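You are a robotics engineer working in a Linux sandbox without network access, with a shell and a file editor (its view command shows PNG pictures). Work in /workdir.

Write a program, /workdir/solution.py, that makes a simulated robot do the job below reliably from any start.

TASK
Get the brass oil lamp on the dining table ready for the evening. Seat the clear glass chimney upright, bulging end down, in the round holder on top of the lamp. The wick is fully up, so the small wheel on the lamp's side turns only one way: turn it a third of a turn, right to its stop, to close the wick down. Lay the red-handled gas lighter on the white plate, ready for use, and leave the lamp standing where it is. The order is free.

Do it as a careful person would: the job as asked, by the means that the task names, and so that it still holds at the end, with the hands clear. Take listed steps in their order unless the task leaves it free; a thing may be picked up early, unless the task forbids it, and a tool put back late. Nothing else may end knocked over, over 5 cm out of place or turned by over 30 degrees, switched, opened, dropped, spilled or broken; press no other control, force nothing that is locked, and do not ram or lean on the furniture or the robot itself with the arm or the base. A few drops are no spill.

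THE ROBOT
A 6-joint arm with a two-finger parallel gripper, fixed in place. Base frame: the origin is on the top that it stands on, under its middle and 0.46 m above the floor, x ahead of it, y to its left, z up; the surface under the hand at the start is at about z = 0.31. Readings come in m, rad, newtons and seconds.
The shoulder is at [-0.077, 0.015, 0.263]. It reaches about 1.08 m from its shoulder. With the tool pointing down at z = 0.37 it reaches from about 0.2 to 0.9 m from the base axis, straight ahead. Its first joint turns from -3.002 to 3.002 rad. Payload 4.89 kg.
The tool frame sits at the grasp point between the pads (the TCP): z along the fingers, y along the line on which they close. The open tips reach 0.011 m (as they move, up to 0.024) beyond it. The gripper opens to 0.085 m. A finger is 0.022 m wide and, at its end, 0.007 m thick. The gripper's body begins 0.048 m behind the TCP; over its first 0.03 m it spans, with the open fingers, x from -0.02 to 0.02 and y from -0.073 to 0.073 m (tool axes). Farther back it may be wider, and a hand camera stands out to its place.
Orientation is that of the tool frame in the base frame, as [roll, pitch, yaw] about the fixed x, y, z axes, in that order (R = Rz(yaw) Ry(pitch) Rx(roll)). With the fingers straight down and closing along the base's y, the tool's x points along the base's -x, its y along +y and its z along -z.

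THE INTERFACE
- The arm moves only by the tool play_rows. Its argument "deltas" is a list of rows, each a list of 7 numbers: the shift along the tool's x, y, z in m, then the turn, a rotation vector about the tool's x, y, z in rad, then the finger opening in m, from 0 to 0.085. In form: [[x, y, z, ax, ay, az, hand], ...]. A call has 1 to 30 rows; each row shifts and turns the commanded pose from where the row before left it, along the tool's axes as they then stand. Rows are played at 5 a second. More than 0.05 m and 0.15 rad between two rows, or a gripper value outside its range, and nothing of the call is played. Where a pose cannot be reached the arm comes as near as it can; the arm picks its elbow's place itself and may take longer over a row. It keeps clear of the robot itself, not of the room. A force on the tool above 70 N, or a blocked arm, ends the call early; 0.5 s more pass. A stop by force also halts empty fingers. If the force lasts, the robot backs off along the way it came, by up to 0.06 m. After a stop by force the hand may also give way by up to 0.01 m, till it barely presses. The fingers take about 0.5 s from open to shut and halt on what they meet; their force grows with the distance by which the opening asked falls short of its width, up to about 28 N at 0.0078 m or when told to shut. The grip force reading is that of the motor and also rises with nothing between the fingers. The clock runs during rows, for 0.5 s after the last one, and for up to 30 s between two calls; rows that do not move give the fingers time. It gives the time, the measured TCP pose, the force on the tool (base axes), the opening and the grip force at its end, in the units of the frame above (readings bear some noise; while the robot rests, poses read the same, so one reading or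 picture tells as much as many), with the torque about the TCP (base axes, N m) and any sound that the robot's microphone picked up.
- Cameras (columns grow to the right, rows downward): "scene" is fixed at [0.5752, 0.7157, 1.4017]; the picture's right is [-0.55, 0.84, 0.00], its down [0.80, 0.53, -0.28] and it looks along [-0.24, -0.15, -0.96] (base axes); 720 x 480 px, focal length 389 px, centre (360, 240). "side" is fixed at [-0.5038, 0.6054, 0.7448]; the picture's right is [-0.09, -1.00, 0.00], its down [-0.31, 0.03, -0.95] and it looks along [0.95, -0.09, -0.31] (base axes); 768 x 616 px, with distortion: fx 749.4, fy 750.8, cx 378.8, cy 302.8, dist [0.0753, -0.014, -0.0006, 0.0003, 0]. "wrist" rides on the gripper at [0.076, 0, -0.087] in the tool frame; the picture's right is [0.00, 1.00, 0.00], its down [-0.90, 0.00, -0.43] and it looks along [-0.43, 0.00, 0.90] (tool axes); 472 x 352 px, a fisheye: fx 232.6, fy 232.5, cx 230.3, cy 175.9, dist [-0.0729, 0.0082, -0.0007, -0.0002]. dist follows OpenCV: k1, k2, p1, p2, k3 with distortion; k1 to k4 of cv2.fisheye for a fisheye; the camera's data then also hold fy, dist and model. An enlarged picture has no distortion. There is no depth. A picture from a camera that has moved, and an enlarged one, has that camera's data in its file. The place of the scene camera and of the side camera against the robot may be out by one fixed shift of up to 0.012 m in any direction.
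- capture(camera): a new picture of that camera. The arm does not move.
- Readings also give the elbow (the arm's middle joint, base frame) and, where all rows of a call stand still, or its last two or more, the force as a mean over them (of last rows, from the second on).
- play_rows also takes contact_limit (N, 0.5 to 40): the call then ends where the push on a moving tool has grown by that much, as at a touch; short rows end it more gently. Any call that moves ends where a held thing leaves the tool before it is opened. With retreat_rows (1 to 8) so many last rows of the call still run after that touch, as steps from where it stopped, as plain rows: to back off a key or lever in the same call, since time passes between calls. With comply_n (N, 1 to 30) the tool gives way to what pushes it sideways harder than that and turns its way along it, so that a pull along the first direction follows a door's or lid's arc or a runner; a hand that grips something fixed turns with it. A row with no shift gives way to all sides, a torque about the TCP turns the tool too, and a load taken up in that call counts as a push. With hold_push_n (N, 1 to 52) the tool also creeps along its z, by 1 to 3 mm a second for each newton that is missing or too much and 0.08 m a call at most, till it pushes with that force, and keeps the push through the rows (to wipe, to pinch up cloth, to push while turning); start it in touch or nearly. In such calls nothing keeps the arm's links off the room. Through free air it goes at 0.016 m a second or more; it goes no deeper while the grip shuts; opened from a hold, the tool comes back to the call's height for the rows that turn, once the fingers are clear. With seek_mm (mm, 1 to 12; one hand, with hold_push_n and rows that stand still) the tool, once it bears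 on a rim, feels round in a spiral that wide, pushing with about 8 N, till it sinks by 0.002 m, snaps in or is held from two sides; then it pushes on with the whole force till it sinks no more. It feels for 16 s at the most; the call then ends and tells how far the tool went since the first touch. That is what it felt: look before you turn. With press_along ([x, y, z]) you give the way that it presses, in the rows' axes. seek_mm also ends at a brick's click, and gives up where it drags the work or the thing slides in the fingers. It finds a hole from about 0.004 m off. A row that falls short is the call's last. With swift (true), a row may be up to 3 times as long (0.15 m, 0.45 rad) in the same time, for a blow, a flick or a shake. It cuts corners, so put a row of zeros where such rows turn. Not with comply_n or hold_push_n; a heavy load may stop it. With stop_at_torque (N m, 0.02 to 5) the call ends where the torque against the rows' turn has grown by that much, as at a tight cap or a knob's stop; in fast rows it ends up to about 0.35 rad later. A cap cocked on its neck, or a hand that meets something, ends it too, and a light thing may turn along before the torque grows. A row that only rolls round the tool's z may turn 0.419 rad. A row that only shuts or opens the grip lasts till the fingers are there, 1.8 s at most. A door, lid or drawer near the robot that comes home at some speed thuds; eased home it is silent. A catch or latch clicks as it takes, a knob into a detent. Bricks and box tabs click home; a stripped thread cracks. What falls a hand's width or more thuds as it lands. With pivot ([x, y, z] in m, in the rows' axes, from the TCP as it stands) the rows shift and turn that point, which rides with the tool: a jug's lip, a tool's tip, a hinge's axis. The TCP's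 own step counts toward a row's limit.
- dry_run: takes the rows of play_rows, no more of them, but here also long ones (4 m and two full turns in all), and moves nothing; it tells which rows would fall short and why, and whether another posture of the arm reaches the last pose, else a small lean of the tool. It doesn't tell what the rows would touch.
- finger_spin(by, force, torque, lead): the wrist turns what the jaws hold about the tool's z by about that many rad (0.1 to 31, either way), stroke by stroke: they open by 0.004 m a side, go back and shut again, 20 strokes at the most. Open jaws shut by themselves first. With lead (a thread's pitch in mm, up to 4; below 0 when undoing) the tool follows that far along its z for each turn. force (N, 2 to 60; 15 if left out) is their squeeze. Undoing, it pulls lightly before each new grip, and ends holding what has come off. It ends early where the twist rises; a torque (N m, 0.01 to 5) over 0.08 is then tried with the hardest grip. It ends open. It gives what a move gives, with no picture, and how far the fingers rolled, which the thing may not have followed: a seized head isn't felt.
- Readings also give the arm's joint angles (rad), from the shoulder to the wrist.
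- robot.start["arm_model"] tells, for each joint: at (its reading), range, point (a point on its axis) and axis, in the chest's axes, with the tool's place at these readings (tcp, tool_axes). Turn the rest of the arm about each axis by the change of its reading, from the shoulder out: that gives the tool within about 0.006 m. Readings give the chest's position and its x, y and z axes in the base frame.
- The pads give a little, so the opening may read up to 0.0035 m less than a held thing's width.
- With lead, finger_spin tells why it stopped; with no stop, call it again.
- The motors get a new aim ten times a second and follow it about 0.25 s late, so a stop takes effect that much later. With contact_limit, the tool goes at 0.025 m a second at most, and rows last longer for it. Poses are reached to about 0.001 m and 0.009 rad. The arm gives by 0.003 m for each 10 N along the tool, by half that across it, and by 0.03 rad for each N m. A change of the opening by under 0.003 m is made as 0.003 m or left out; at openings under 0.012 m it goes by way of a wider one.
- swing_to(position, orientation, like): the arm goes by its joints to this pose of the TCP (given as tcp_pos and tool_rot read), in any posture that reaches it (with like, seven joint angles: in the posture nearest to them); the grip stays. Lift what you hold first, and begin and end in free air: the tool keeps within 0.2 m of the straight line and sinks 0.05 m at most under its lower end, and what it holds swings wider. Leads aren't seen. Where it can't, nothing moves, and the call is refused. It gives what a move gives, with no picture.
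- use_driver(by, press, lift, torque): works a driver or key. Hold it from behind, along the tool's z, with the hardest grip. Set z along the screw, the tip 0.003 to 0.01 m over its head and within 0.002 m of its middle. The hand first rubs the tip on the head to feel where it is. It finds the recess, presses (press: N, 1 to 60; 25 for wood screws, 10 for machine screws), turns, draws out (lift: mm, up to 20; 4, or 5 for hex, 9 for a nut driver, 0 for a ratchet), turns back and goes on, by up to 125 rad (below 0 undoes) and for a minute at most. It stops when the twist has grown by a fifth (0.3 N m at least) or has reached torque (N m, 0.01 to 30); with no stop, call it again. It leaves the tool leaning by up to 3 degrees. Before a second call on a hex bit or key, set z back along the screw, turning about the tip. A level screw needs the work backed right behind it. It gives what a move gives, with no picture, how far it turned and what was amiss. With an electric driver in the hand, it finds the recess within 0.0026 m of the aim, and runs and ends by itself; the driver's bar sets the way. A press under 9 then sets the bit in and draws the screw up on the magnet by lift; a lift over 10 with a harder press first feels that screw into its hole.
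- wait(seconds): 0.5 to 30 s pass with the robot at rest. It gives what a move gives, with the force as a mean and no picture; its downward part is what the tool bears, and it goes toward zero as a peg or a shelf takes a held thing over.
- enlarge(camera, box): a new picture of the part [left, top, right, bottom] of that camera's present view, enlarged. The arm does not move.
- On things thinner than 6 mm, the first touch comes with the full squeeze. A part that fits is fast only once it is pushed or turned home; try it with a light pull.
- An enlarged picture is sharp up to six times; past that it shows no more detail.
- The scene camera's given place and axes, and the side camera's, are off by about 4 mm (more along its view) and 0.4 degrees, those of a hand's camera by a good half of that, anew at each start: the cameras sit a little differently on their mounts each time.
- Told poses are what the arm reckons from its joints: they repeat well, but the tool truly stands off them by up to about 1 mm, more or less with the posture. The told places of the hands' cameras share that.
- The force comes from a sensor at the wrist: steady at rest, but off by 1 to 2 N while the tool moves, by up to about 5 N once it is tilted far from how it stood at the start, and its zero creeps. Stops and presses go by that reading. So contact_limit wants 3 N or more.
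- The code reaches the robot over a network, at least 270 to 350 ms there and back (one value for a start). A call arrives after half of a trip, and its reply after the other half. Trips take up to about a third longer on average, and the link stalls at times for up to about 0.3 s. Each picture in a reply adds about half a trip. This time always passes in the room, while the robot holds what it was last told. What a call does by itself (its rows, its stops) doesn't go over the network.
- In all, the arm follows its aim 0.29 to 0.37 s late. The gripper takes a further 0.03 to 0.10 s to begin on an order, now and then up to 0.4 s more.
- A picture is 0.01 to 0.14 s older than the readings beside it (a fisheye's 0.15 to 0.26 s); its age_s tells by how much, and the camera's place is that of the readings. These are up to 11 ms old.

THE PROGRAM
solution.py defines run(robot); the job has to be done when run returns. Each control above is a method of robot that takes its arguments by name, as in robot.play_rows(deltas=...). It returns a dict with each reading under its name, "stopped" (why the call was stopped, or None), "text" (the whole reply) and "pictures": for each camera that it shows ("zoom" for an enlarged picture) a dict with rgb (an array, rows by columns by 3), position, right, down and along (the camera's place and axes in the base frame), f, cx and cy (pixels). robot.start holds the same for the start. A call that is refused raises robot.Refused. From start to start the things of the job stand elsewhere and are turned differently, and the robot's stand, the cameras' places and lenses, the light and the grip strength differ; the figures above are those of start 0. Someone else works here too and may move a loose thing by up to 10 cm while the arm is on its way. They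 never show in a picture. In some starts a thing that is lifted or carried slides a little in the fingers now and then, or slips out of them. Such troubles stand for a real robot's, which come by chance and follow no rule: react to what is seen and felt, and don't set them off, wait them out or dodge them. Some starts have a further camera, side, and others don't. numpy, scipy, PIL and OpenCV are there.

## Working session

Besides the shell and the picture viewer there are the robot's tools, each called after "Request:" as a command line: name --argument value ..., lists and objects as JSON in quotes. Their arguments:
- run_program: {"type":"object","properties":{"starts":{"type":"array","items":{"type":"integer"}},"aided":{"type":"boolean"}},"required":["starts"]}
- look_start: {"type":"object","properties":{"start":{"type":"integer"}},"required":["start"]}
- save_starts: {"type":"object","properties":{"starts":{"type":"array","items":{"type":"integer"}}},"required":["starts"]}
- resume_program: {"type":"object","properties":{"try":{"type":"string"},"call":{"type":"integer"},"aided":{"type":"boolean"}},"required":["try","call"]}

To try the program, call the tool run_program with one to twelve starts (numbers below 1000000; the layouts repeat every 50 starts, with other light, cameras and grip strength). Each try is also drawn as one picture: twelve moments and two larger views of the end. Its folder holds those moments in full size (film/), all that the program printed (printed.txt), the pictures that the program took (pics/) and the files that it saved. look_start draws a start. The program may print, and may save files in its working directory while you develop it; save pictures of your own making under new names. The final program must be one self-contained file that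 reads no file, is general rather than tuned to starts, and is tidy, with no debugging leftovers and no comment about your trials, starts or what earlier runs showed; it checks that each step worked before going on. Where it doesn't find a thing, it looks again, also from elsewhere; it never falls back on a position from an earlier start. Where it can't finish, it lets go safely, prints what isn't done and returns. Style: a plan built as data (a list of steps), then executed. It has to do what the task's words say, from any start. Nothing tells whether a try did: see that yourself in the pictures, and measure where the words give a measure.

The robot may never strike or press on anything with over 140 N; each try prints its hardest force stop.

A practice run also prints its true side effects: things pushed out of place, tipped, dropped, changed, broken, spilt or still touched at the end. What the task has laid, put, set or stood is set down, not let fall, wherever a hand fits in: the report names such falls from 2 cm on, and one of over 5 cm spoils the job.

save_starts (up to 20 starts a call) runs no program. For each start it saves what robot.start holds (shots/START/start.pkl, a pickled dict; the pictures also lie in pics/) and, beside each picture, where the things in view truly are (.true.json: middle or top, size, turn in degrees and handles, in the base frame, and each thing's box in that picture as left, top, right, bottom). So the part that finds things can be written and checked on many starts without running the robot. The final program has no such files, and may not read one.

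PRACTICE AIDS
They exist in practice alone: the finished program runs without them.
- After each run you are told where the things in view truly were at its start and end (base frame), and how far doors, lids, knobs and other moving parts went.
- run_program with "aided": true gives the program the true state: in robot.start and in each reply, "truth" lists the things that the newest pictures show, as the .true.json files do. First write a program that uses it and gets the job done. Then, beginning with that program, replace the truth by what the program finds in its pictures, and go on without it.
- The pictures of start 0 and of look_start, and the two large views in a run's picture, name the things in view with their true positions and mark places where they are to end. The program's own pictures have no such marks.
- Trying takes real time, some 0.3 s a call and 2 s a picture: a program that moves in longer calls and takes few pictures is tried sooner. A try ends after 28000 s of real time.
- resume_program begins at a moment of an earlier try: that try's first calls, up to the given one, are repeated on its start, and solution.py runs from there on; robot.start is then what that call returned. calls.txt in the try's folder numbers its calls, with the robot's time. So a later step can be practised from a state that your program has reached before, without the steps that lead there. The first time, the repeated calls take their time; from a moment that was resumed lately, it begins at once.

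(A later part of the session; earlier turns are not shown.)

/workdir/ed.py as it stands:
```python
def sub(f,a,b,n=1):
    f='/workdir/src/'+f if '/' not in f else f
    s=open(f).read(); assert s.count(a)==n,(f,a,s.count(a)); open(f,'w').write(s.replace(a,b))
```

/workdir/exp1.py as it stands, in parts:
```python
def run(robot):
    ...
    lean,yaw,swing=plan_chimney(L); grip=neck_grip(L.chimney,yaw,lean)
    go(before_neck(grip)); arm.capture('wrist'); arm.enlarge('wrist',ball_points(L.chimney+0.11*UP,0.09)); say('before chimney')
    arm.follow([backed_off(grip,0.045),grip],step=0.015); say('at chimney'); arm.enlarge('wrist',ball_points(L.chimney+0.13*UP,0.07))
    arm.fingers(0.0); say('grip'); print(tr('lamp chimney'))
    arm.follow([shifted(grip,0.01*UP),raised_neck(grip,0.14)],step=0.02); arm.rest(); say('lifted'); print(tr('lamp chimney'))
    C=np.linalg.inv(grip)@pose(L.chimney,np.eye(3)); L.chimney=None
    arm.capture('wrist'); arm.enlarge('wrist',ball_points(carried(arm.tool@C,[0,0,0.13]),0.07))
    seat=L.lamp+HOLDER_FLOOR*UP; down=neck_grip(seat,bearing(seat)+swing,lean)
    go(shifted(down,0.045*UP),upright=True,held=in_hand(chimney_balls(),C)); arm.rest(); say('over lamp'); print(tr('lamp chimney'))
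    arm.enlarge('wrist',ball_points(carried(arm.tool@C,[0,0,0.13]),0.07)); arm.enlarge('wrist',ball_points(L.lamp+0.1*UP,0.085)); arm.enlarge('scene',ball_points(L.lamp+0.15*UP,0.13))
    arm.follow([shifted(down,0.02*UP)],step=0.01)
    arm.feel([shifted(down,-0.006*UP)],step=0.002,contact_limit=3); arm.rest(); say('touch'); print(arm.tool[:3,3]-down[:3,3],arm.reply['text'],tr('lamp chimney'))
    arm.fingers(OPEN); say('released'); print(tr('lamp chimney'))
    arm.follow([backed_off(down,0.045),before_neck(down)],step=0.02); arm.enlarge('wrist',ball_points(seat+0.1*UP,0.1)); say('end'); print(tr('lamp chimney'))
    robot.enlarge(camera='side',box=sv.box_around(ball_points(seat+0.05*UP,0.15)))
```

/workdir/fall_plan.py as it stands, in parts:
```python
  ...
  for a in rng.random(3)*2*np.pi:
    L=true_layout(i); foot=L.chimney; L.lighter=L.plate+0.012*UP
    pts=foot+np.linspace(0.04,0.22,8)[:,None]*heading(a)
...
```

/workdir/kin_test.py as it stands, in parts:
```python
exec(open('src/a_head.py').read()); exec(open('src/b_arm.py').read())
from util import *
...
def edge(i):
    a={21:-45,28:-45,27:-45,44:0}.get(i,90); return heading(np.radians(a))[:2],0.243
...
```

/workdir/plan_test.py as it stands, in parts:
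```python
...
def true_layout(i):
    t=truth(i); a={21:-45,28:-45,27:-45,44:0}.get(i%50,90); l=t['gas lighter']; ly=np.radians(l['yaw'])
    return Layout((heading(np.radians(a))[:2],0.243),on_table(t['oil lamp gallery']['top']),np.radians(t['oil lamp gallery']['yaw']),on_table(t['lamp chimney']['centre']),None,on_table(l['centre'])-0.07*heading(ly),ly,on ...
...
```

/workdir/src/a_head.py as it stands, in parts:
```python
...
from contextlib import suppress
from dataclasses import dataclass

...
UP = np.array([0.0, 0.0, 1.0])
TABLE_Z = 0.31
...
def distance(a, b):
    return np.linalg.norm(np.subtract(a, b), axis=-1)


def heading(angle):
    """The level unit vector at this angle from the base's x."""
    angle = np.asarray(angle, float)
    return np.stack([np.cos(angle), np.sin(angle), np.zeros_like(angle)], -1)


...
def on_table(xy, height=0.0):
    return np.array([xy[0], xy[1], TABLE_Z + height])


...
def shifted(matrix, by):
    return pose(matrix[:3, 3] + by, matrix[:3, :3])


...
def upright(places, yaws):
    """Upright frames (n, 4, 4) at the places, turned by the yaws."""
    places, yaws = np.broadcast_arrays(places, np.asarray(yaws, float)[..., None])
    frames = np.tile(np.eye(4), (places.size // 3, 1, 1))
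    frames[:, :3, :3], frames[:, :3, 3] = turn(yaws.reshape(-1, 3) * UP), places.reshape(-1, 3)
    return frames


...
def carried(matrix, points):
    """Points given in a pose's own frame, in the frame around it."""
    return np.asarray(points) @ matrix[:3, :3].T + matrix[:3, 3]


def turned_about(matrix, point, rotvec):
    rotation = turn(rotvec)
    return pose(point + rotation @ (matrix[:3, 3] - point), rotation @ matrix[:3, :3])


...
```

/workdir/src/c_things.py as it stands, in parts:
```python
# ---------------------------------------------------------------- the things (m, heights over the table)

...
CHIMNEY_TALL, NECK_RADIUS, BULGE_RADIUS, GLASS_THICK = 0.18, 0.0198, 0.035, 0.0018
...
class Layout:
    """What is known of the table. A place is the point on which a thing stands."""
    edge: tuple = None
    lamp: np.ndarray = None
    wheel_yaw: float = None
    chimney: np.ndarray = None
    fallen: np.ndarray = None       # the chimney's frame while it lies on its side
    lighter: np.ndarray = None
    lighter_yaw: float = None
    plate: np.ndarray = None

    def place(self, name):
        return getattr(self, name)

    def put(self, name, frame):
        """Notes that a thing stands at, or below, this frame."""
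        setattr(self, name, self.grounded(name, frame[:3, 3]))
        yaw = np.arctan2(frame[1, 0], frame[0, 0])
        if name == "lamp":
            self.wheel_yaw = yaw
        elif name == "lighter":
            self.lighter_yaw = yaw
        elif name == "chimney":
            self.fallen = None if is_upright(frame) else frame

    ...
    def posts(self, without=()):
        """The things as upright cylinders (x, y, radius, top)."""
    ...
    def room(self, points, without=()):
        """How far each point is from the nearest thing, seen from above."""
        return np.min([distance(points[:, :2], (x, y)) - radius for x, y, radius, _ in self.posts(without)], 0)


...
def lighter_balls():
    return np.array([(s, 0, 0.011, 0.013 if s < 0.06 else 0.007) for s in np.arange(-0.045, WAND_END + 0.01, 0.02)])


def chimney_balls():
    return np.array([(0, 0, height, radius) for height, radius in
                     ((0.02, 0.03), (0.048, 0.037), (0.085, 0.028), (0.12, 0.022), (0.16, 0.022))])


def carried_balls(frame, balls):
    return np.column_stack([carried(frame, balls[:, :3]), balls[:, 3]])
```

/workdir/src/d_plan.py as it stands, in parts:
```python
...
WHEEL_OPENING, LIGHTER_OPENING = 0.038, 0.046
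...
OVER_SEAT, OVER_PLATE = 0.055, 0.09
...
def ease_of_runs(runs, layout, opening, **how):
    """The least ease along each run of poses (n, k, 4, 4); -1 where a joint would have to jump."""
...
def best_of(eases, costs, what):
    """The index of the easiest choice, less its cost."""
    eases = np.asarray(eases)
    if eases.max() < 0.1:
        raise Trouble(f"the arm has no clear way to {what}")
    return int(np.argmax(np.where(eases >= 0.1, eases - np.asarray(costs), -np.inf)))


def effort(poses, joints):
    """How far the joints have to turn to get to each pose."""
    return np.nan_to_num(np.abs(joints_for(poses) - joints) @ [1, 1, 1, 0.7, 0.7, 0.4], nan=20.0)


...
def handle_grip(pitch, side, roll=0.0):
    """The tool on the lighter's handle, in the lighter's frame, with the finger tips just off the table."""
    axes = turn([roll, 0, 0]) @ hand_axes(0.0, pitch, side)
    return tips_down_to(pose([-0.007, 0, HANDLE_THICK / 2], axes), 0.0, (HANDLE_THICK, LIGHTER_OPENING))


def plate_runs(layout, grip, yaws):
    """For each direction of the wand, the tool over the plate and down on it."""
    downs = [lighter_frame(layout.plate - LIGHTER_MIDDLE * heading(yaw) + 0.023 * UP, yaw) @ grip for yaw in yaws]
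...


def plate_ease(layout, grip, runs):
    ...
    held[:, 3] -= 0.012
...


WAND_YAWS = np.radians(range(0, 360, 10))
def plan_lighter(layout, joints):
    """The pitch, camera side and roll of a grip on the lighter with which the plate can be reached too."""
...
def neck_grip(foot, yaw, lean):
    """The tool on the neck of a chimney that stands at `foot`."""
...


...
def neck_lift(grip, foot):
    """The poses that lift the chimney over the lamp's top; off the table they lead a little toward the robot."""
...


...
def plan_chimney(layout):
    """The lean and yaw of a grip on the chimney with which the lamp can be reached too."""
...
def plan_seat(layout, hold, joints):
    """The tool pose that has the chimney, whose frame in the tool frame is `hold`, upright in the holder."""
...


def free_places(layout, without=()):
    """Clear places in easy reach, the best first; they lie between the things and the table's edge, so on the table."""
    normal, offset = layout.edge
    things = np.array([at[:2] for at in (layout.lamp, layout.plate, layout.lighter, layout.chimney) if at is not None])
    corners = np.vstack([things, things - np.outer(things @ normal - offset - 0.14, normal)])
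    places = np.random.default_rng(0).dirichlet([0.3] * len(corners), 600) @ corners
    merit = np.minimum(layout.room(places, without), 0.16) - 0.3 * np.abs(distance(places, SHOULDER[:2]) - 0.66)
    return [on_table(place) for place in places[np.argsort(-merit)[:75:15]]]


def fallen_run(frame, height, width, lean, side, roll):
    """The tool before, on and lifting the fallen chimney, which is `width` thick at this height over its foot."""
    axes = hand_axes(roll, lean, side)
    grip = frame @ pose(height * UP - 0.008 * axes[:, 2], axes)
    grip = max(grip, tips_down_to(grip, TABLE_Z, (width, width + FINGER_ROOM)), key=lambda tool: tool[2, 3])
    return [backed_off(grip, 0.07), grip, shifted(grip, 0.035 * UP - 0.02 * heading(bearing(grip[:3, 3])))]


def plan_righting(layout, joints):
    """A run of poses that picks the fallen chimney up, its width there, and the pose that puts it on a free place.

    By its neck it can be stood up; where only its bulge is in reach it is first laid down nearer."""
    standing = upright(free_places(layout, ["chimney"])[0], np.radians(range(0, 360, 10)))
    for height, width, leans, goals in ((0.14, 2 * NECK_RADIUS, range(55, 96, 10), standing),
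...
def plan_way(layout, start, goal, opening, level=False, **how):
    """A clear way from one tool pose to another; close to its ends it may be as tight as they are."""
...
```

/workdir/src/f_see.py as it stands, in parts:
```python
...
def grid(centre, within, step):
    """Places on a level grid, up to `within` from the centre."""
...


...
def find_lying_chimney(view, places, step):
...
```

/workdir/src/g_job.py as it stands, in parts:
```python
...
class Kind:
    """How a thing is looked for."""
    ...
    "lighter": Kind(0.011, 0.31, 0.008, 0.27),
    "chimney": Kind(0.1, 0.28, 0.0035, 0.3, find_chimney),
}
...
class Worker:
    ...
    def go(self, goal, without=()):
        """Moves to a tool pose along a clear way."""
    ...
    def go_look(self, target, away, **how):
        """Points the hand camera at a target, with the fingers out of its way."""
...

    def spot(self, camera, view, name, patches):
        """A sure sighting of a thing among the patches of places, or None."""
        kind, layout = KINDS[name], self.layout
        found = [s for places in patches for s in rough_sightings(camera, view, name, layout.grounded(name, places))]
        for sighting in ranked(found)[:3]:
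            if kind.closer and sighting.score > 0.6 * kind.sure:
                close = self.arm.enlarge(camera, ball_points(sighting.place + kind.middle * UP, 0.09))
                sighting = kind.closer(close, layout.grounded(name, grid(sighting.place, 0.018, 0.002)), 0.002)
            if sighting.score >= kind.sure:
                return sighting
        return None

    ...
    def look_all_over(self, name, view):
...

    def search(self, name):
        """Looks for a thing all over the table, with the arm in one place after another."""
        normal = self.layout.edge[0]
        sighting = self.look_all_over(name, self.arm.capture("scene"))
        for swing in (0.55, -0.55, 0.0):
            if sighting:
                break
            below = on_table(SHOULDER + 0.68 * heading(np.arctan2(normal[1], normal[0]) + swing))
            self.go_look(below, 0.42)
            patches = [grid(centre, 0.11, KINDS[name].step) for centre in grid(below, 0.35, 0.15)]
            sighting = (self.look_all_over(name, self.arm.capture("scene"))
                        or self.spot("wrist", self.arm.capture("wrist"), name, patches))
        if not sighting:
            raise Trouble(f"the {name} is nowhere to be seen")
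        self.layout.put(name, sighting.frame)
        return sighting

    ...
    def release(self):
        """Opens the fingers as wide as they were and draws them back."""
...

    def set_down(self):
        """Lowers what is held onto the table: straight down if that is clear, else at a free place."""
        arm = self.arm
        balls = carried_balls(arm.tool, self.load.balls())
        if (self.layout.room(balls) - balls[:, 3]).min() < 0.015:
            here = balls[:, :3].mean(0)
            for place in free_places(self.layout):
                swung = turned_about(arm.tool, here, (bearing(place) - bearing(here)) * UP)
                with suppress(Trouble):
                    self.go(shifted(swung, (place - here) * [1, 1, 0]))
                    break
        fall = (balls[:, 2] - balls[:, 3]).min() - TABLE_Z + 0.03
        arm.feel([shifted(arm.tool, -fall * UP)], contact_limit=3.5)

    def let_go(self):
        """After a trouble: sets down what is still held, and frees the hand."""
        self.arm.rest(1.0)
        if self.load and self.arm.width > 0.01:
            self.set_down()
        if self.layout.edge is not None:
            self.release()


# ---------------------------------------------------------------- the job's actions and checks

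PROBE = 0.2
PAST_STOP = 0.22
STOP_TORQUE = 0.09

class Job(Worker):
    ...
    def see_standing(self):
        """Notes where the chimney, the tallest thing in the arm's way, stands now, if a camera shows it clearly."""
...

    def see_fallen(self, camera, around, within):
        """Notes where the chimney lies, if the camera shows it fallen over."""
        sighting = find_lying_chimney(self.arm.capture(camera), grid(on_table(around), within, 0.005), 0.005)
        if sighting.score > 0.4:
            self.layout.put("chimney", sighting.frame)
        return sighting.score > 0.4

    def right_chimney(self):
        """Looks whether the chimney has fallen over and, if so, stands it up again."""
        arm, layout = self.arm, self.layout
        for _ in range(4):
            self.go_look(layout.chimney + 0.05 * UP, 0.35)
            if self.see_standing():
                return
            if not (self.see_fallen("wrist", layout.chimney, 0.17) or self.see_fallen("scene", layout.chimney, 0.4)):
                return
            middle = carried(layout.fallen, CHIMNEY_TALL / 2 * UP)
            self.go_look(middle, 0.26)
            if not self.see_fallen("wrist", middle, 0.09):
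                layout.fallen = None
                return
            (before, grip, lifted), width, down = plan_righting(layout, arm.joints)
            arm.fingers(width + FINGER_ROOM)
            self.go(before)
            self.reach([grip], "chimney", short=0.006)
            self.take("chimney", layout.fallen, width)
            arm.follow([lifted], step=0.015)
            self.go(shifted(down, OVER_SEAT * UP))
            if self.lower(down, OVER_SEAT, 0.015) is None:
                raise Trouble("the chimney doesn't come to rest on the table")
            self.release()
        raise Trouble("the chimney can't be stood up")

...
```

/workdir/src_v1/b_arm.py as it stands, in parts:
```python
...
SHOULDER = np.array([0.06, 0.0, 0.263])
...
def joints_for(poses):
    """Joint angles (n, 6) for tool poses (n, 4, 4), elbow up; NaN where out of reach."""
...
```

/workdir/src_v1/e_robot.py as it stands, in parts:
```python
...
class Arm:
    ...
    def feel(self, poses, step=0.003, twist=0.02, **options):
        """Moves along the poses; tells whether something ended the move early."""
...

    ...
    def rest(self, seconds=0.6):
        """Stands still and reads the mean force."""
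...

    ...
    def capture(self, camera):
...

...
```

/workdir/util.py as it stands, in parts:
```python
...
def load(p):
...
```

Request:
run_program --starts '[23,24,27]' --aided true

```text
start 23: the program ran to its end; ended at 301 s after 138 calls; force stops 0; side effects: none; picture: runs/013_start23/film.png
truly, at the start (base frame, m): lamp chimney middle [0.864, 0.577, 0.4], turned -158.0 degrees; oil lamp gallery top [0.512, 0.574, 0.404], turned -165.0 degrees; wick wheel middle [0.452, 0.558, 0.408], turned to 120.0 degrees (shut 0.0, open 120.0); gas lighter middle [0.425, 0.82, 0.324], turned 0.0 degrees; side plate middle [0.222, 0.436, 0.322], turned 166.0 degrees
truly, at the end (base frame, m): lamp chimney middle [0.864, 0.577, 0.4], turned -158.0 degrees; oil lamp gallery top [0.512, 0.574, 0.404], turned -165.0 degrees; wick wheel middle [0.452, 0.558, 0.408], turned to 120.0 degrees (shut 0.0, open 120.0); gas lighter middle [0.425, 0.82, 0.324], turned 0.0 degrees; side plate middle [0.222, 0.436, 0.322], turned 166.0 degrees
truly, parts that move: wick wheel turns from 0 (shut) to 120 (open) degrees: 120 at the start, 120 to 120 on the way, 120 at the end; lighter trigger slides from 0 (shut) to 6 (open) mm: -0 at the start, -0 to -0 on the way, -0 at the end
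Trouble in 'find the things on the table': the chimney is nowhere to be seen
Trouble in 'find the things on the table': the chimney is nowhere to be seen
Trouble in 'find the things on the table': the chimney is nowhere to be seen
Trouble in 'find the things on the table': the chimney is nowhere to be seen
Not done: find the things on the table
Not done: measure the lamp and the cameras
Not done: lay the lighter on the plate
Not done: seat the chimney in the holder

start 24: the program ran to its end; ended at 925 s after 518 calls; force stops 0; side effects: lamp chimney tipped; lamp chimney was dropped, not set down; picture: runs/013_start24/film.png
truly, at the start (base frame, m): lamp chimney middle [0.744, 0.656, 0.4], turned -8.0 degrees; oil lamp gallery top [0.317, 0.556, 0.404], turned -137.0 degrees; wick wheel middle [0.271, 0.514, 0.408], turned to 120.0 degrees (shut 0.0, open 120.0); gas lighter middle [0.56, 0.762, 0.324], turned 1.0 degrees; side plate middle [0.078, 0.638, 0.322], turned 29.0 degrees; oil lamp middle [0.317, 0.556, 0.363], turned -137.0 degrees
truly, at the end (base frame, m): lamp chimney middle [0.158, 0.558, 0.351], turned 86.0 degrees; oil lamp gallery top [0.317, 0.556, 0.404], turned -137.0 degrees; wick wheel middle [0.271, 0.514, 0.408], turned to 120.0 degrees (shut 0.0, open 120.0); gas lighter middle [0.102, 0.645, 0.342], turned 21.0 degrees; side plate middle [0.078, 0.638, 0.322], turned 29.0 degrees; lighter trigger middle [0.065, 0.631, 0.363], slid to -0.0 (shut 0.0, open 0.006); oil lamp middle [0.317, 0.556, 0.363], turned -137.0 degrees
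truly, parts that move: wick wheel turns from 0 (shut) to 120 (open) degrees: 120 at the start, 120 to 120 on the way, 120 at the end; lighter trigger slides from 0 (shut) to 6 (open) mm: -0 at the start, -0 to -0 on the way, -0 at the end
Trouble in 'lay the lighter on the plate': aborted on purpose
Trouble in 'seat the chimney in the holder': the chimney can't be made out from close by
Trouble in 'seat the chimney in the holder': the chimney can't be made out from close by
Trouble in 'seat the chimney in the holder': the chimney can't be made out from close by
belief of lamp shifted by [-0.06  0.    0.  ]
Trouble in 'seat the chimney in the holder': the lamp isn't seen where it was
Trouble in 'seat the chimney in the holder': the chimney is nowhere to be seen
Trouble in 'seat the chimney in the holder': the chimney is nowhere to be seen
Trouble in 'seat the chimney in the holder': the chimney can't be made out from close by
Trouble in 'seat the chimney in the holder': the chimney is nowhere to be seen
Not done: seat the chimney in the holder

start 27: the program ran to its end; ended at 313 s after 148 calls; force stops 0; side effects: none; picture: runs/013_start27/film.png
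truly, at the start (base frame, m): lamp chimney middle [0.54, -0.16, 0.4], turned 64.0 degrees; oil lamp gallery top [0.839, -0.033, 0.404], turned -167.0 degrees; wick wheel middle [0.778, -0.046, 0.408], turned to 120.0 degrees (shut 0.0, open 120.0); gas lighter middle [0.876, -0.214, 0.324], turned -132.0 degrees; side plate middle [0.914, 0.247, 0.322], turned -66.0 degrees; oil lamp middle [0.839, -0.033, 0.363], turned -167.0 degrees
truly, at the end (base frame, m): lamp chimney middle [0.839, -0.032, 0.495], turned 87.0 degrees; oil lamp gallery top [0.839, -0.033, 0.404], turned -167.0 degrees; wick wheel middle [0.778, -0.046, 0.408], turned to 120.0 degrees (shut 0.0, open 120.0); gas lighter middle [0.94, 0.249, 0.342], turned 0.0 degrees; side plate middle [0.914, 0.247, 0.322], turned -66.0 degrees
truly, parts that move: wick wheel turns from 0 (shut) to 120 (open) degrees: 120 at the start, 120 to 120 on the way, 120 at the end; lighter trigger slides from 0 (shut) to 6 (open) mm: -0 at the start, -0 to -0 on the way, -0 at the end
Trouble in 'lay the lighter on the plate': aborted on purpose
Trouble in 'seat the chimney in the holder': the chimney has slid too far down in the fingers
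belief of lamp shifted by [-0.03  -0.052  0.   ]
Trouble in 'seat the chimney in the holder': the lamp isn't seen where it was
The lamp is ready.
```

```bash
cd /workdir && grep -v "stopped stopped" runs/013_start23/log.txt | cut -c1-150 | head -16; echo; grep -v "stopped stopped" runs/013_start24/log.txt | cut -c1-170 | head -120
```

```text
   0.0 #0 == find the things on the table 1
   0.0 #2 spot scene lamp 0.51 [498.3 572.2 321.4] err [-13.7  -1.8]
   0.0 #2 spot scene plate 0.51 [200.8 430.8 310. ] err [-21.2  -5.2]
   8.3 #6 spot wrist lighter NONE
  24.9 #10 spot wrist lighter 0.46 [356.3 822.9 310. ] err [1.3 2.9]
  42.2 #18 spot wrist chimney NONE
  54.5 #25 spot wrist chimney NONE
  65.0 #32 spot wrist chimney NONE
  65.0 #32 PRINT Trouble in 'find the things on the table': the chimney is nowhere to be seen
  74.8 #34 == find the things on the table 1
  74.8 #36 spot scene lamp 0.50 [498.3 572.2 321. ] err [-13.7  -1.8]
  74.8 #36 spot scene plate 0.52 [200.8 430.8 310. ] err [-21.2  -5.2]
  81.1 #40 spot wrist lighter NONE
  98.1 #44 spot wrist lighter 0.46 [356.2 823.6 310. ] err [1.2 3.6]
 114.6 #52 spot wrist chimney NONE
 127.4 #59 spot wrist chimney NONE

   0.0 #0 == find the things on the table 1
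   0.0 #2 spot scene lamp 0.48 [334.3 544.5 317. ] err [ 17.3 -11.5]
   0.0 #2 spot scene plate 0.57 [ 92.7 624.1 310. ] err [ 14.7 -13.9]
   6.6 #6 spot wrist lighter NONE
  23.2 #10 spot wrist lighter 0.44 [488.2 759.1 310. ] err [-1.8 -1.7]
  40.1 #18 spot wrist chimney 0.31 [106.8 752.6 310. ] err [-637.2   96.6]
  40.1 #18 == measure the lamp and the cameras 1
  51.9 #22 spot wrist lamp 0.58 [316.1 554.6 306.4] err [-0.9 -1.4]
  62.3 #26 spot wrist lamp 0.58 [316.2 557.  307. ] err [-0.8  1. ]
  62.3 #26 cal [ 2.1  0.3 -2.8] [-17.9  11.3  -7. ]
  62.3 #26 == lay the lighter on the plate 7
  66.7 #28 spot wrist plate 0.45 [ 77.9 637.  310. ] err [-0.1 -1. ]
  70.8 #30 spot wrist lighter 0.47 [491.2 760.9 310. ] err [1.2 0.1]
  70.8 #34 spot scene chimney NONE
  70.8 #37 spot wrist chimney NONE
  70.8 #37 plan_lighter [30.  57.3  9. ]
  79.6 #40 spot wrist lighter 0.46 [491.3 761.3 310. ] err [1.3 0.5]
  86.7 #42 TRUTH gas lighter [0.56, 0.762, 0.324] 1.0 0 -> [0.561, 0.763, 0.326] 2.0 10 tcp [0.4732, 0.7581, 0.3398] w 0.0219
  86.7 #42 grip lighter 0.0219
  94.3 #44 TRUTH gas lighter [0.561, 0.762, 0.366] 1.0 10 -> [0.102, 0.628, 0.436] -20.0 1 tcp [0.0196, 0.6578, 0.4499] w 0.0219
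  94.3 #44 PRINT Trouble in 'lay the lighter on the plate': aborted on purpose
 112.7 #50 == lay the lighter on the plate 7
 117.8 #53 spot wrist plate 0.46 [ 77.5 637.7 310. ] err [-0.5 -0.3]
 121.6 #55 spot wrist lighter 0.47 [ 94.9 414.6 310. ] err [ 1.5 -0.4]
 121.6 #58 spot scene chimney NONE
 121.6 #62 spot wrist chimney NONE
 121.6 #62 plan_lighter [20.  57.3  0. ]
 130.2 #65 spot wrist lighter 0.45 [ 95.1 414.6 310. ] err [ 1.8 -0.4]
 136.9 #67 grip lighter 0.0219
 142.7 #70 still plate_outline True 0.36 [ 0.2 -0.3  0. ]
 150.4 #72 touch lighter 1.4 [0.4 0.7 1.3]
 158.2 #77 spot wrist plate 0.44 [ 77.3 637.7 310. ] err [-0.7 -0.3]
 158.2 #78 spot wrist lighter 0.40 [ 35.  623.5 322. ] err [0.7 0.4]
 158.2 #78 == seat the chimney in the holder 5
 162.5 #81 spot wrist lamp 0.58 [316.5 555.7 309.9] err [-0.5 -0.3]
 176.3 #85 spot wrist chimney NONE
 182.5 #91 spot wrist chimney 0.32 [112.6 754.1 310. ] err [-631.4   98.1]
 192.0 #95 spot wrist chimney NONE
 198.8 #101 spot wrist chimney 0.31 [112.7 755.  310. ] err [-631.3   99. ]
 207.4 #104 spot wrist chimney NONE
 214.1 #110 spot wrist chimney 0.31 [113.9 756.1 310. ] err [-630.1  100.1]
 223.9 #115 spot wrist chimney NONE
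 231.1 #123 spot wrist chimney 0.31 [108.8 754.5 310. ] err [-635.2   98.5]
 231.1 #123 PRINT Trouble in 'seat the chimney in the holder': the chimney can't be made out from close by
 240.8 #125 == seat the chimney in the holder 6
 244.9 #130 spot scene chimney NONE
 244.9 #131 spot wrist chimney NONE
 244.9 #132 lying 0.25 err [-727.   160.3]
 244.9 #133 lying 0.43 err [-939.1  199.1]
 265.4 #135 lying 0.24 err [-1055.6   235. ]
 274.4 #139 spot wrist lamp 0.58 [316.3 555.6 309.9] err [-0.7 -0.4]
 281.3 #143 spot wrist chimney NONE
 286.1 #148 spot wrist chimney 0.31 [106.7 753.  310. ] err [-637.3   97. ]
 296.0 #152 spot wrist chimney NONE
 302.8 #158 spot wrist chimney 0.31 [112.4 753.1 310. ] err [-631.6   97.1]
 312.2 #163 spot wrist chimney NONE
 319.4 #170 spot wrist chimney 0.30 [108.5 753.5 310. ] err [-635.5   97.5]
 329.6 #175 spot wrist chimney NONE
 336.8 #183 spot wrist chimney 0.31 [106.7 750.7 310. ] err [-637.3   94.7]
 336.8 #183 PRINT Trouble in 'seat the chimney in the holder': the chimney can't be made out from close by
 346.4 #185 == seat the chimney in the holder 6
 351.4 #191 spot scene chimney NONE
 351.4 #192 spot wrist chimney NONE
 351.4 #193 lying 0.24 err [-400.3    9.4]
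 351.4 #194 lying 0.50 err [-936.5  195.8]
 373.1 #197 lying 0.25 err [-855.5  182.5]
 381.5 #201 spot wrist lamp 0.58 [316.3 555.7 309.7] err [-0.7 -0.3]
 387.3 #204 spot wrist chimney NONE
 393.1 #211 spot wrist chimney 0.31 [106.7 752.7 310. ] err [-637.3   96.7]
 402.9 #217 spot wrist chimney NONE
 410.7 #223 spot wrist chimney 0.31 [113.1 754.2 310. ] err [-630.9   98.2]
 419.3 #227 spot wrist chimney NONE
 426.5 #233 spot wrist chimney 0.32 [110.3 755.8 310. ] err [-633.7   99.8]
 436.1 #239 spot wrist chimney NONE
 443.8 #247 spot wrist chimney NONE
 455.6 #252 spot wrist chimney 0.51 [742.2 654.8 310. ] err [-1.8 -1.2]
 455.6 #252 PRINT Trouble in 'seat the chimney in the holder': the chimney can't be made out from close by
 464.1 #254 == seat the chimney in the holder 6
 468.6 #258 spot scene chimney 0.59 [740.9 656.  310. ] err [-3.1 -0. ]
 474.4 #262 spot wrist lamp 0.57 [316.4 555.8 309.7] err [-0.6 -0.2]
 480.7 #266 spot wrist chimney 0.58 [742.1 655.  310. ] err [-1.9 -1. ]
 488.7 #268 grip chimney 0.0388
 492.7 #271 held 0.73 foot [-0.1  0.5 -0.4] tilt [0.5 0.5]
 492.7 #271 PRINT belief of lamp shifted by [-0.06  0.    0.  ]
 499.3 #274 held 0.67 foot [-0.5 -0.4  0.6] tilt [0.3 0.2]
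 499.3 #275 still lamp_round False 0.05 [14.4  5.9  0. ]
 499.3 #275 PRINT Trouble in 'seat the chimney in the holder': the lamp isn't seen where it was
 510.4 #278 TRUTH lamp chimney [0.257, 0.558, 0.49] 38.0 0 -> [0.243, 0.557, 0.487] 40.0 8 tcp [0.2569, 0.5532, 0.5498] w 0.0852
 512.7 #279 TRUTH lamp chimney [0.243, 0.557, 0.487] 40.0 8 -> [0.158, 0.558, 0.351] 86.0 82 tcp [0.267, 0.5048, 0.5848] w 0.0852
 512.7 #279 == lay the lighter on the plate 1
 517.4 #282 spot wrist plate 0.42 [ 76.4 636.9 310. ] err [-1.6 -1.1]
 517.4 #283 spot wrist lighter 0.42 [ 37.  620.3 322. ] err [0.3 0.4]
 517.4 #283 == seat the chimney in the holder 6
 523.3 #289 spot scene chimney NONE
 523.3 #291 spot wrist chimney NONE
 523.3 #292 lying 0.35 err [-1.2 -2.2]
 523.3 #293 lying 0.40 err [-229.1  285.1]
 544.5 #296 spot wrist lamp 0.55 [316.1 555.7 311. ] err [-0.9 -0.3]
 548.4 #299 spot wrist lamp 0.58 [316.3 555.7 309.7] err [-0.7 -0.3]
 552.6 #302 spot wrist chimney NONE
 558.8 #309 spot wrist chimney NONE
 570.7 #316 spot wrist chimney NONE
 580.5 #323 spot wrist chimney NONE
 580.5 #323 PRINT Trouble in 'seat the chimney in the holder': the chimney is nowhere to be seen
 590.2 #325 == seat the chimney in the holder 6
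 593.0 #330 spot scene chimney NONE
 593.0 #333 spot wrist chimney NONE
 593.0 #334 lying 0.34 err [-0.8 -2.5]
 593.0 #335 lying 0.39 err [-262.7  289.8]
 614.0 #338 spot wrist lamp 0.59 [316.4 555.8 310. ] err [-0.6 -0.2]
 618.3 #342 spot wrist chimney NONE
 625.1 #349 spot wrist chimney 0.30 [106.7 752.6 310. ] err [-51.3 194.6]
 635.6 #355 spot wrist chimney NONE
 642.3 #360 spot wrist chimney 0.32 [109.8 752.3 310. ] err [-48.2 194.3]
 651.9 #365 spot wrist chimney NONE
 658.0 #372 spot wrist chimney NONE
 670.1 #379 spot wrist chimney NONE
 679.0 #385 spot wrist chimney NONE
 679.0 #385 PRINT Trouble in 'seat the chimney in the holder': the chimney is nowhere to be seen
 688.8 #387 == seat the chimney in the holder 6
```

```bash
cd /workdir && python - <<'EOF'
from ed import sub
G='g_job.py'; D='d_plan.py'; C='c_things.py'
sub('a_head.py','from dataclasses import dataclass','from dataclasses import dataclass, field')
sub(G,'"chimney": Kind(0.1, 0.28, 0.0035, 0.3, find_chimney)','"chimney": Kind(0.1, 0.28, 0.0035, 0.37, find_chimney)')
sub(G,'sighting.score > 0.6 * kind.sure','sighting.score > 0.18')
sub(G,'''        sighting = self.look_all_over(name, self.arm.capture("scene"))
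        for swing in (0.55, -0.55, 0.0):
            if sighting:
                break
            below = on_table(SHOULDER + 0.68 * heading(np.arctan2(normal[1], normal[0]) + swing))
            self.go_look(below, 0.42)
''','''        lookouts = on_table(SHOULDER) + 0.78 * heading(np.arctan2(normal[1], normal[0]) + [-0.85, -0.3, 0.3, 0.85])
        sighting = self.look_all_over(name, self.arm.capture("scene"))
        for below in lookouts[np.argsort(self.layout.room(lookouts))]:
            if sighting:
                break
            self.go_look(below, 0.42)
''')
sub(C,'''    plate: np.ndarray = None

''','''    plate: np.ndarray = None
    known: list = field(default_factory=list)       # all places at which things have stood

''')
sub(C,'''        yaw = np.arctan2(frame[1, 0], frame[0, 0])
''','''        self.known.append(self.place(name))
        yaw = np.arctan2(frame[1, 0], frame[0, 0])
''')
sub(C,'''        return np.min([distance(points[:, :2], (x, y)) - radius for x, y, radius, _ in self.posts(without)], 0)
''','''        posts = np.reshape(self.posts(without), (-1, 4))
        return (distance(points[:, None, :2], posts[:, :2]) - posts[:, 2]).min(1, initial=1.0)
''')
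s=open('src/'+D).read(); a=s.index('def free_places'); b=s.index('def fallen_run')
s=s[:a]+'''def free_places(layout, without=()):
    """A few clear places in easy reach, the best first; they lie between known places and the table's edge."""
    normal, offset = layout.edge
    dice = np.random.default_rng(0)
    first, second = dice.choice(np.array(layout.known)[:, :2], (2, 1000))
    places = first + dice.random((1000, 1)) * (second - first)
    places -= np.outer(dice.random(1000) * (places @ normal - offset - 0.14), normal)
    merit = np.minimum(layout.room(places, without), 0.16) - 0.3 * np.abs(distance(places, SHOULDER[:2]) - 0.66)
    return [on_table(place) for place in places[np.argsort(-merit)[:100:20]]]


def plan_set_down(layout, tool, held, joints):
    """The nearest tool pose from which the held balls can be lowered onto the bare table, and their height over it."""
    balls = carried_balls(tool, held)
    here, height = balls[:, :3].mean(0), (balls[:, 2] - balls[:, 3]).min() - TABLE_Z
    overs = [shifted(turned_about(tool, here, swing * UP), (place - here) * [1, 1, 0])
             for place in [here, *free_places(layout)] for swing in np.radians(range(0, 360, 15))]
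    runs = [[over, shifted(over, (0.016 - height) * UP)] for over in overs]
    eases = ease_of_runs(runs, layout, LIGHTER_OPENING, held=held)
    return overs[best_of(eases, 0.6 * effort(overs, joints), "a free place")], height


'''+s[b:]
open('src/'+D,'w').write(s)
s=open('src/'+G).read(); a=s.index('    def set_down(self):'); b=s.index('# ------',a)
s=s[:a]+'''    def let_go(self):
        """After a trouble: sets what is still held down on the bare table, and frees the hand."""
        arm = self.arm
        arm.rest(1.0)
        if self.load and arm.width > 0.01:
            with suppress(Trouble):
                self.go(plan_set_down(self.layout, arm.tool, self.load.balls(), arm.joints))
            fall = height_over_table(carried_balls(arm.tool, self.load.balls())) + 0.03
            arm.feel([shifted(arm.tool, -fall * UP)], contact_limit=3.5)
        if self.layout.edge is not None:
            self.release()


'''+s[b:]
a=s.index('    def see_fallen('); b=s.index('            (before, grip, lifted), width, down')
s=s[:a]+'''    def see_fallen(self):
        """Notes how the chimney lies, if it is seen fallen over and a look from close by bears that out."""
        def seen(camera, around, within):
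            return find_lying_chimney(self.arm.capture(camera), grid(on_table(around), within, 0.005), 0.005)

        for camera, within in (("wrist", 0.17), ("scene", 0.35)):
            sighting = seen(camera, self.layout.chimney, within)
            if sighting.score > 0.33:
                middle = carried(sighting.frame, CHIMNEY_TALL / 2 * UP)
                self.go_look(middle, 0.26)
                sighting = seen("wrist", middle, 0.09)
                if sighting.score > 0.4:
                    self.layout.put("chimney", sighting.frame)
                    return True
        return False

    def right_chimney(self):
        """Looks whether the chimney has fallen over and, if so, stands it up again."""
        arm, layout = self.arm, self.layout
        for _ in range(4):
            self.go_look(layout.chimney + 0.05 * UP, 0.35)
            if self.see_standing() or not self.see_fallen():
                return
'''+s[b:]
open('src/'+G,'w').write(s)
sub(D,'''    """The nearest tool pose from which the held balls can be lowered onto the bare table, and their height over it."""
    balls = carried_balls(tool, held)
    here, height = balls[:, :3].mean(0), (balls[:, 2] - balls[:, 3]).min() - TABLE_Z
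''','''    """The nearest tool pose from which the held balls can be lowered onto the bare table."""
    balls = carried_balls(tool, held)
    here = balls[:, :3].mean(0)
''')
sub(D,'(0.016 - height) * UP','(0.016 - height_over_table(balls)) * UP')
sub(D,'"a free place")], height','"a free place")]')
s=open('src/'+C).read().rstrip('\n')+'''


def height_over_table(balls):
    return (balls[:, 2] - balls[:, 3]).min() - TABLE_Z


'''
open('src/'+C,'w').write(s)
EOF
cat > setdown_test.py <<'EOF'
from plan_test import *
bad=0
for i in range(50):
    L=true_layout(i); L.known=[L.lamp,L.lamp,L.lamp,L.plate,L.plate,L.lighter,L.chimney]; q=np.array([0.6,0,1,1,1.57,0]); out=[]
    try:
        p,sd,r=plan_lighter(L,q); H=handle_grip(p,sd); L.lighter=None; runs=plate_runs(L,H,WAND_YAWS)
        over,down=runs[best_of(plate_ease(L,H,runs),0.1*effort(runs[:,0],q),'the plate')]; held=carried_balls(np.linalg.inv(H),lighter_balls()); at='lighter'
        g=plan_set_down(L,over,held,joints_for(over)[0]); plan_way(L,over,g,0.022,held=held); out.append(distance(g[:3,3],over[:3,3]))
        L.put('lighter',down@np.linalg.inv(H))
        lean,yaw=plan_chimney(L); g=neck_grip(L.chimney,yaw,lean); C=np.linalg.inv(g)@upright(L.chimney,yaw)[0]; t=neck_lift(g,L.chimney)[-1]; L.chimney=None; held=carried_balls(C,chimney_balls())
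        for at,t in (('lifted',t),('over lamp',shifted(plan_seat(L,C,joints_for(t)[0]),OVER_SEAT*UP))):
            g=plan_set_down(L,t,held,joints_for(t)[0]); plan_way(L,t,g,0.04,level=True,held=held); out.append(distance(g[:3,3],t[:3,3]))
            L.put('chimney',g@C); at+=' retake'; plan_chimney(L); L.chimney=None; L.known.pop()
    except Trouble as e: print(i,at,e); bad+=1
    if i<12: print(i,100*np.array(out))
print('bad',bad)
EOF
python setdown_test.py; sed -i 's/L=true_layout(i); foot=L.chimney; L.lighter=L.plate+0.012\*UP/L=true_layout(i); foot=L.chimney; L.known=[L.lamp]*4+[L.plate]*4+[L.lighter]*2+[L.chimney]*3; L.lighter=L.plate+0.012*UP/' fall_plan.py; python fall_plan.py | grep -v " plan the arm"
```

```text
0 [50.   0.  20.4]
1 [50.7  0.  26.1]
2 [55.9  0.  22.4]
3 [20.2  0.  16.8]
4 [34.8  0.  21.2]
5 [23.7  0.  18.8]
6 [19.9  0.  25. ]
7 [37.9  0.  15.1]
8 [26.3  0.  21.7]
9 [15.7  0.  19.6]
10 [22.  0. 20.]
11 [45.   0.  24.7]
bad 0
Counter({'neck': 90, 'bulge neck': 34, 'FAIL  plan': 18}) 114.01355862617493
```

```bash
cd /workdir && cat src/[a-g]_*.py corrupt2.py dbg.py > solution.py; python -c "import ast;ast.parse(open('solution.py').read())"
```

```text
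(no output)
```

Request:
run_program --starts '[23,24,44]' --aided true

```text
start 23: the program ran to its end; ended at 279 s after 127 calls; force stops 0; side effects: none; picture: runs/014_start23/film.png
truly, at the start (base frame, m): lamp chimney middle [0.864, 0.577, 0.4], turned -158.0 degrees; oil lamp gallery top [0.512, 0.574, 0.404], turned -165.0 degrees; wick wheel middle [0.452, 0.558, 0.408], turned to 120.0 degrees (shut 0.0, open 120.0); gas lighter middle [0.425, 0.82, 0.324], turned 0.0 degrees; side plate middle [0.222, 0.436, 0.322], turned 166.0 degrees
truly, at the end (base frame, m): lamp chimney middle [0.512, 0.574, 0.495], turned -146.0 degrees; oil lamp gallery top [0.512, 0.574, 0.404], turned -165.0 degrees; wick wheel middle [0.452, 0.558, 0.408], turned to 120.0 degrees (shut 0.0, open 120.0); gas lighter middle [0.246, 0.43, 0.342], turned -10.0 degrees; side plate middle [0.222, 0.436, 0.322], turned 166.0 degrees; lighter trigger middle [0.206, 0.437, 0.363], slid to -0.0 (shut 0.0, open 0.006); oil lamp middle [0.512, 0.574, 0.363], turned -165.0 degrees
truly, parts that move: wick wheel turns from 0 (shut) to 120 (open) degrees: 120 at the start, 120 to 120 on the way, 120 at the end; lighter trigger slides from 0 (shut) to 6 (open) mm: -0 at the start, -0 to -0 on the way, -0 at the end
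Trouble in 'lay the lighter on the plate': the arm was stopped: stopped in row 8: the held thing left the tool; the commanded pose is now the measured one
belief of lamp shifted by [ 0.01  -0.059  0.   ]
Trouble in 'seat the chimney in the holder': the lamp isn't seen where it was
The lamp is ready.

start 24: the program ran to its end; ended at 282 s after 134 calls; force stops 0; side effects: none; picture: runs/014_start24/film.png
truly, at the start (base frame, m): lamp chimney middle [0.744, 0.656, 0.4], turned -8.0 degrees; oil lamp gallery top [0.317, 0.556, 0.404], turned -137.0 degrees; wick wheel middle [0.271, 0.514, 0.408], turned to 120.0 degrees (shut 0.0, open 120.0); gas lighter middle [0.56, 0.762, 0.324], turned 1.0 degrees; side plate middle [0.078, 0.638, 0.322], turned 29.0 degrees; oil lamp middle [0.317, 0.556, 0.363], turned -137.0 degrees
truly, at the end (base frame, m): lamp chimney middle [0.318, 0.558, 0.495], turned 45.0 degrees; oil lamp gallery top [0.317, 0.556, 0.404], turned -137.0 degrees; wick wheel middle [0.271, 0.514, 0.408], turned to 120.0 degrees (shut 0.0, open 120.0); gas lighter middle [0.1, 0.63, 0.342], turned -20.0 degrees; side plate middle [0.078, 0.638, 0.322], turned 29.0 degrees; lighter trigger middle [0.063, 0.644, 0.363], slid to -0.0 (shut 0.0, open 0.006); oil lamp middle [0.317, 0.556, 0.363], turned -137.0 degrees
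truly, parts that move: wick wheel turns from 0 (shut) to 120 (open) degrees: 120 at the start, 120 to 120 on the way, 120 at the end; lighter trigger slides from 0 (shut) to 6 (open) mm: -0 at the start, -0 to -0 on the way, -0 at the end
Trouble in 'lay the lighter on the plate': aborted on purpose
belief of lamp shifted by [-0.056 -0.021  0.   ]
Trouble in 'seat the chimney in the holder': the lamp isn't seen where it was
The lamp is ready.

start 44: the program ran to its end; ended at 448 s after 189 calls; force stops 0; side effects: none; picture: runs/014_start44/film.png
truly, at the start (base frame, m): lamp chimney middle [0.568, 0.277, 0.4], turned 125.0 degrees; oil lamp gallery top [0.504, 0.463, 0.404], turned -129.0 degrees; wick wheel middle [0.465, 0.414, 0.408], turned to 120.0 degrees (shut 0.0, open 120.0); gas lighter middle [0.761, 0.447, 0.324], turned -94.0 degrees; side plate middle [0.435, 0.783, 0.322], turned 96.0 degrees; oil lamp middle [0.504, 0.463, 0.363], turned -129.0 degrees
truly, at the end (base frame, m): lamp chimney middle [0.568, 0.277, 0.4], turned 125.0 degrees; oil lamp gallery top [0.504, 0.463, 0.404], turned -129.0 degrees; wick wheel middle [0.465, 0.414, 0.408], turned to 120.0 degrees (shut 0.0, open 120.0); gas lighter middle [0.433, 0.759, 0.342], turned -90.0 degrees; side plate middle [0.435, 0.783, 0.322], turned 96.0 degrees; oil lamp middle [0.504, 0.463, 0.363], turned -129.0 degrees
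truly, parts that move: wick wheel turns from 0 (shut) to 120 (open) degrees: 120 at the start, 120 to 120 on the way, 120 at the end; lighter trigger slides from 0 (shut) to 6 (open) mm: -0 at the start, -0 to -0 on the way, -0 at the end
Trouble in 'lay the lighter on the plate': aborted on purpose
Trouble in 'seat the chimney in the holder': the arm has no clear way to the chimney
Trouble in 'seat the chimney in the holder': the arm has no clear way to look from close by
Trouble in 'seat the chimney in the holder': the arm has no clear way to the chimney
Trouble in 'seat the chimney in the holder': the arm has no clear way to look from close by
Trouble in 'seat the chimney in the holder': the arm has no clear way to look from close by
Trouble in 'seat the chimney in the holder': the arm has no clear way to the chimney
Trouble in 'seat the chimney in the holder': the arm has no clear way to the chimney
Trouble in 'seat the chimney in the holder': the arm has no clear way to look from close by
Not done: seat the chimney in the holder
```

```bash
cd /workdir && grep -v "stopped stopped" runs/014_start44/log.txt | cut -c1-170 | grep -E "chimney|==" | head -30; echo; grep -E "left the tool|TRUTH gas" runs/014_start23/log.txt | cut -c1-200; grep -E "TRUTH lamp|touch" runs/014_start2[34]/log.txt | cut -c1-200
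```

```text
   0.0 #0 == find the things on the table 1
   8.2 #12 spot wrist chimney NONE
  29.2 #19 spot wrist chimney NONE
  38.4 #23 spot wrist chimney 0.37 [ 998.8 -551.5  310. ] err [ 430.8 -828.5]
  38.4 #23 == measure the lamp and the cameras 1
  60.2 #31 == lay the lighter on the plate 7
  82.0 #38 spot scene chimney NONE
  82.0 #39 spot wrist chimney NONE
 126.8 #53 == lay the lighter on the plate 7
 145.6 #61 spot scene chimney NONE
 145.6 #64 spot wrist chimney NONE
 189.0 #82 == seat the chimney in the holder 5
 196.2 #86 PRINT Trouble in 'seat the chimney in the holder': the arm has no clear way to the chimney
 199.6 #87 == seat the chimney in the holder 6
 212.3 #91 spot scene chimney NONE
 212.3 #95 spot wrist chimney NONE
 212.3 #96 PRINT Trouble in 'seat the chimney in the holder': the arm has no clear way to look from close by
 226.6 #98 == seat the chimney in the holder 6
 228.4 #100 spot scene chimney NONE
 228.4 #104 spot wrist chimney NONE
 253.8 #111 PRINT Trouble in 'seat the chimney in the holder': the arm has no clear way to the chimney
 259.6 #113 == seat the chimney in the holder 6
 271.3 #117 spot scene chimney NONE
 271.3 #121 spot wrist chimney NONE
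 271.3 #122 PRINT Trouble in 'seat the chimney in the holder': the arm has no clear way to look from close by
 285.1 #124 == lay the lighter on the plate 1
 296.6 #129 == seat the chimney in the holder 6
 309.9 #132 spot scene chimney NONE
 309.9 #136 spot wrist chimney NONE
 309.9 #137 PRINT Trouble in 'seat the chimney in the holder': the arm has no clear way to look from close by

  96.6 #43 TRUTH gas lighter [0.425, 0.821, 0.364] 0.0 1 -> [0.399, 0.756, 0.324] 0.0 0 tcp [0.2968, 0.7159, 0.5364] w 0.0
  96.6 #43 stopped stopped in row 8: the held thing left the tool; the commanded pose is now the measured one [0.2968, 0.7159, 0.5364] [0.5 0.8 1.7]
  96.6 #43 PRINT Trouble in 'lay the lighter on the plate': the arm was stopped: stopped in row 8: the held thing left the tool; the commanded pose is now the measured one
 150.4 #67 TRUTH gas lighter [0.245, 0.43, 0.348] -10.0 0 -> [0.246, 0.43, 0.342] -10.0 3 tcp [0.1695, 0.4438, 0.3607] w 0.0458
runs/014_start23/log.txt: 148.6 #66 touch lighter 1.1 [0.2 0.3 0.9]
runs/014_start23/log.txt: 210.8 #92 TRUTH lamp chimney [0.322, 0.644, 0.549] -130.0 0 -> [0.32, 0.645, 0.458] -129.0 3 tcp [0.319, 0.642, 0.5209] w 0.0381
runs/014_start23/log.txt: 218.4 #94 TRUTH lamp chimney [0.32, 0.645, 0.401] -129.0 3 -> [0.321, 0.649, 0.4] -129.0 0 tcp [0.3193, 0.6417, 0.4635] w 0.0847
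runs/014_start23/log.txt: 260.9 #116 touch chimney 1.9 [0.3 0.8 0.9]
runs/014_start24/log.txt: 153.9 #74 touch lighter 0.5 [0.1 0.2 1.4]
runs/014_start24/log.txt: 263.9 #125 touch chimney 0.9 [ 1.8  1.4 -1.5]
```

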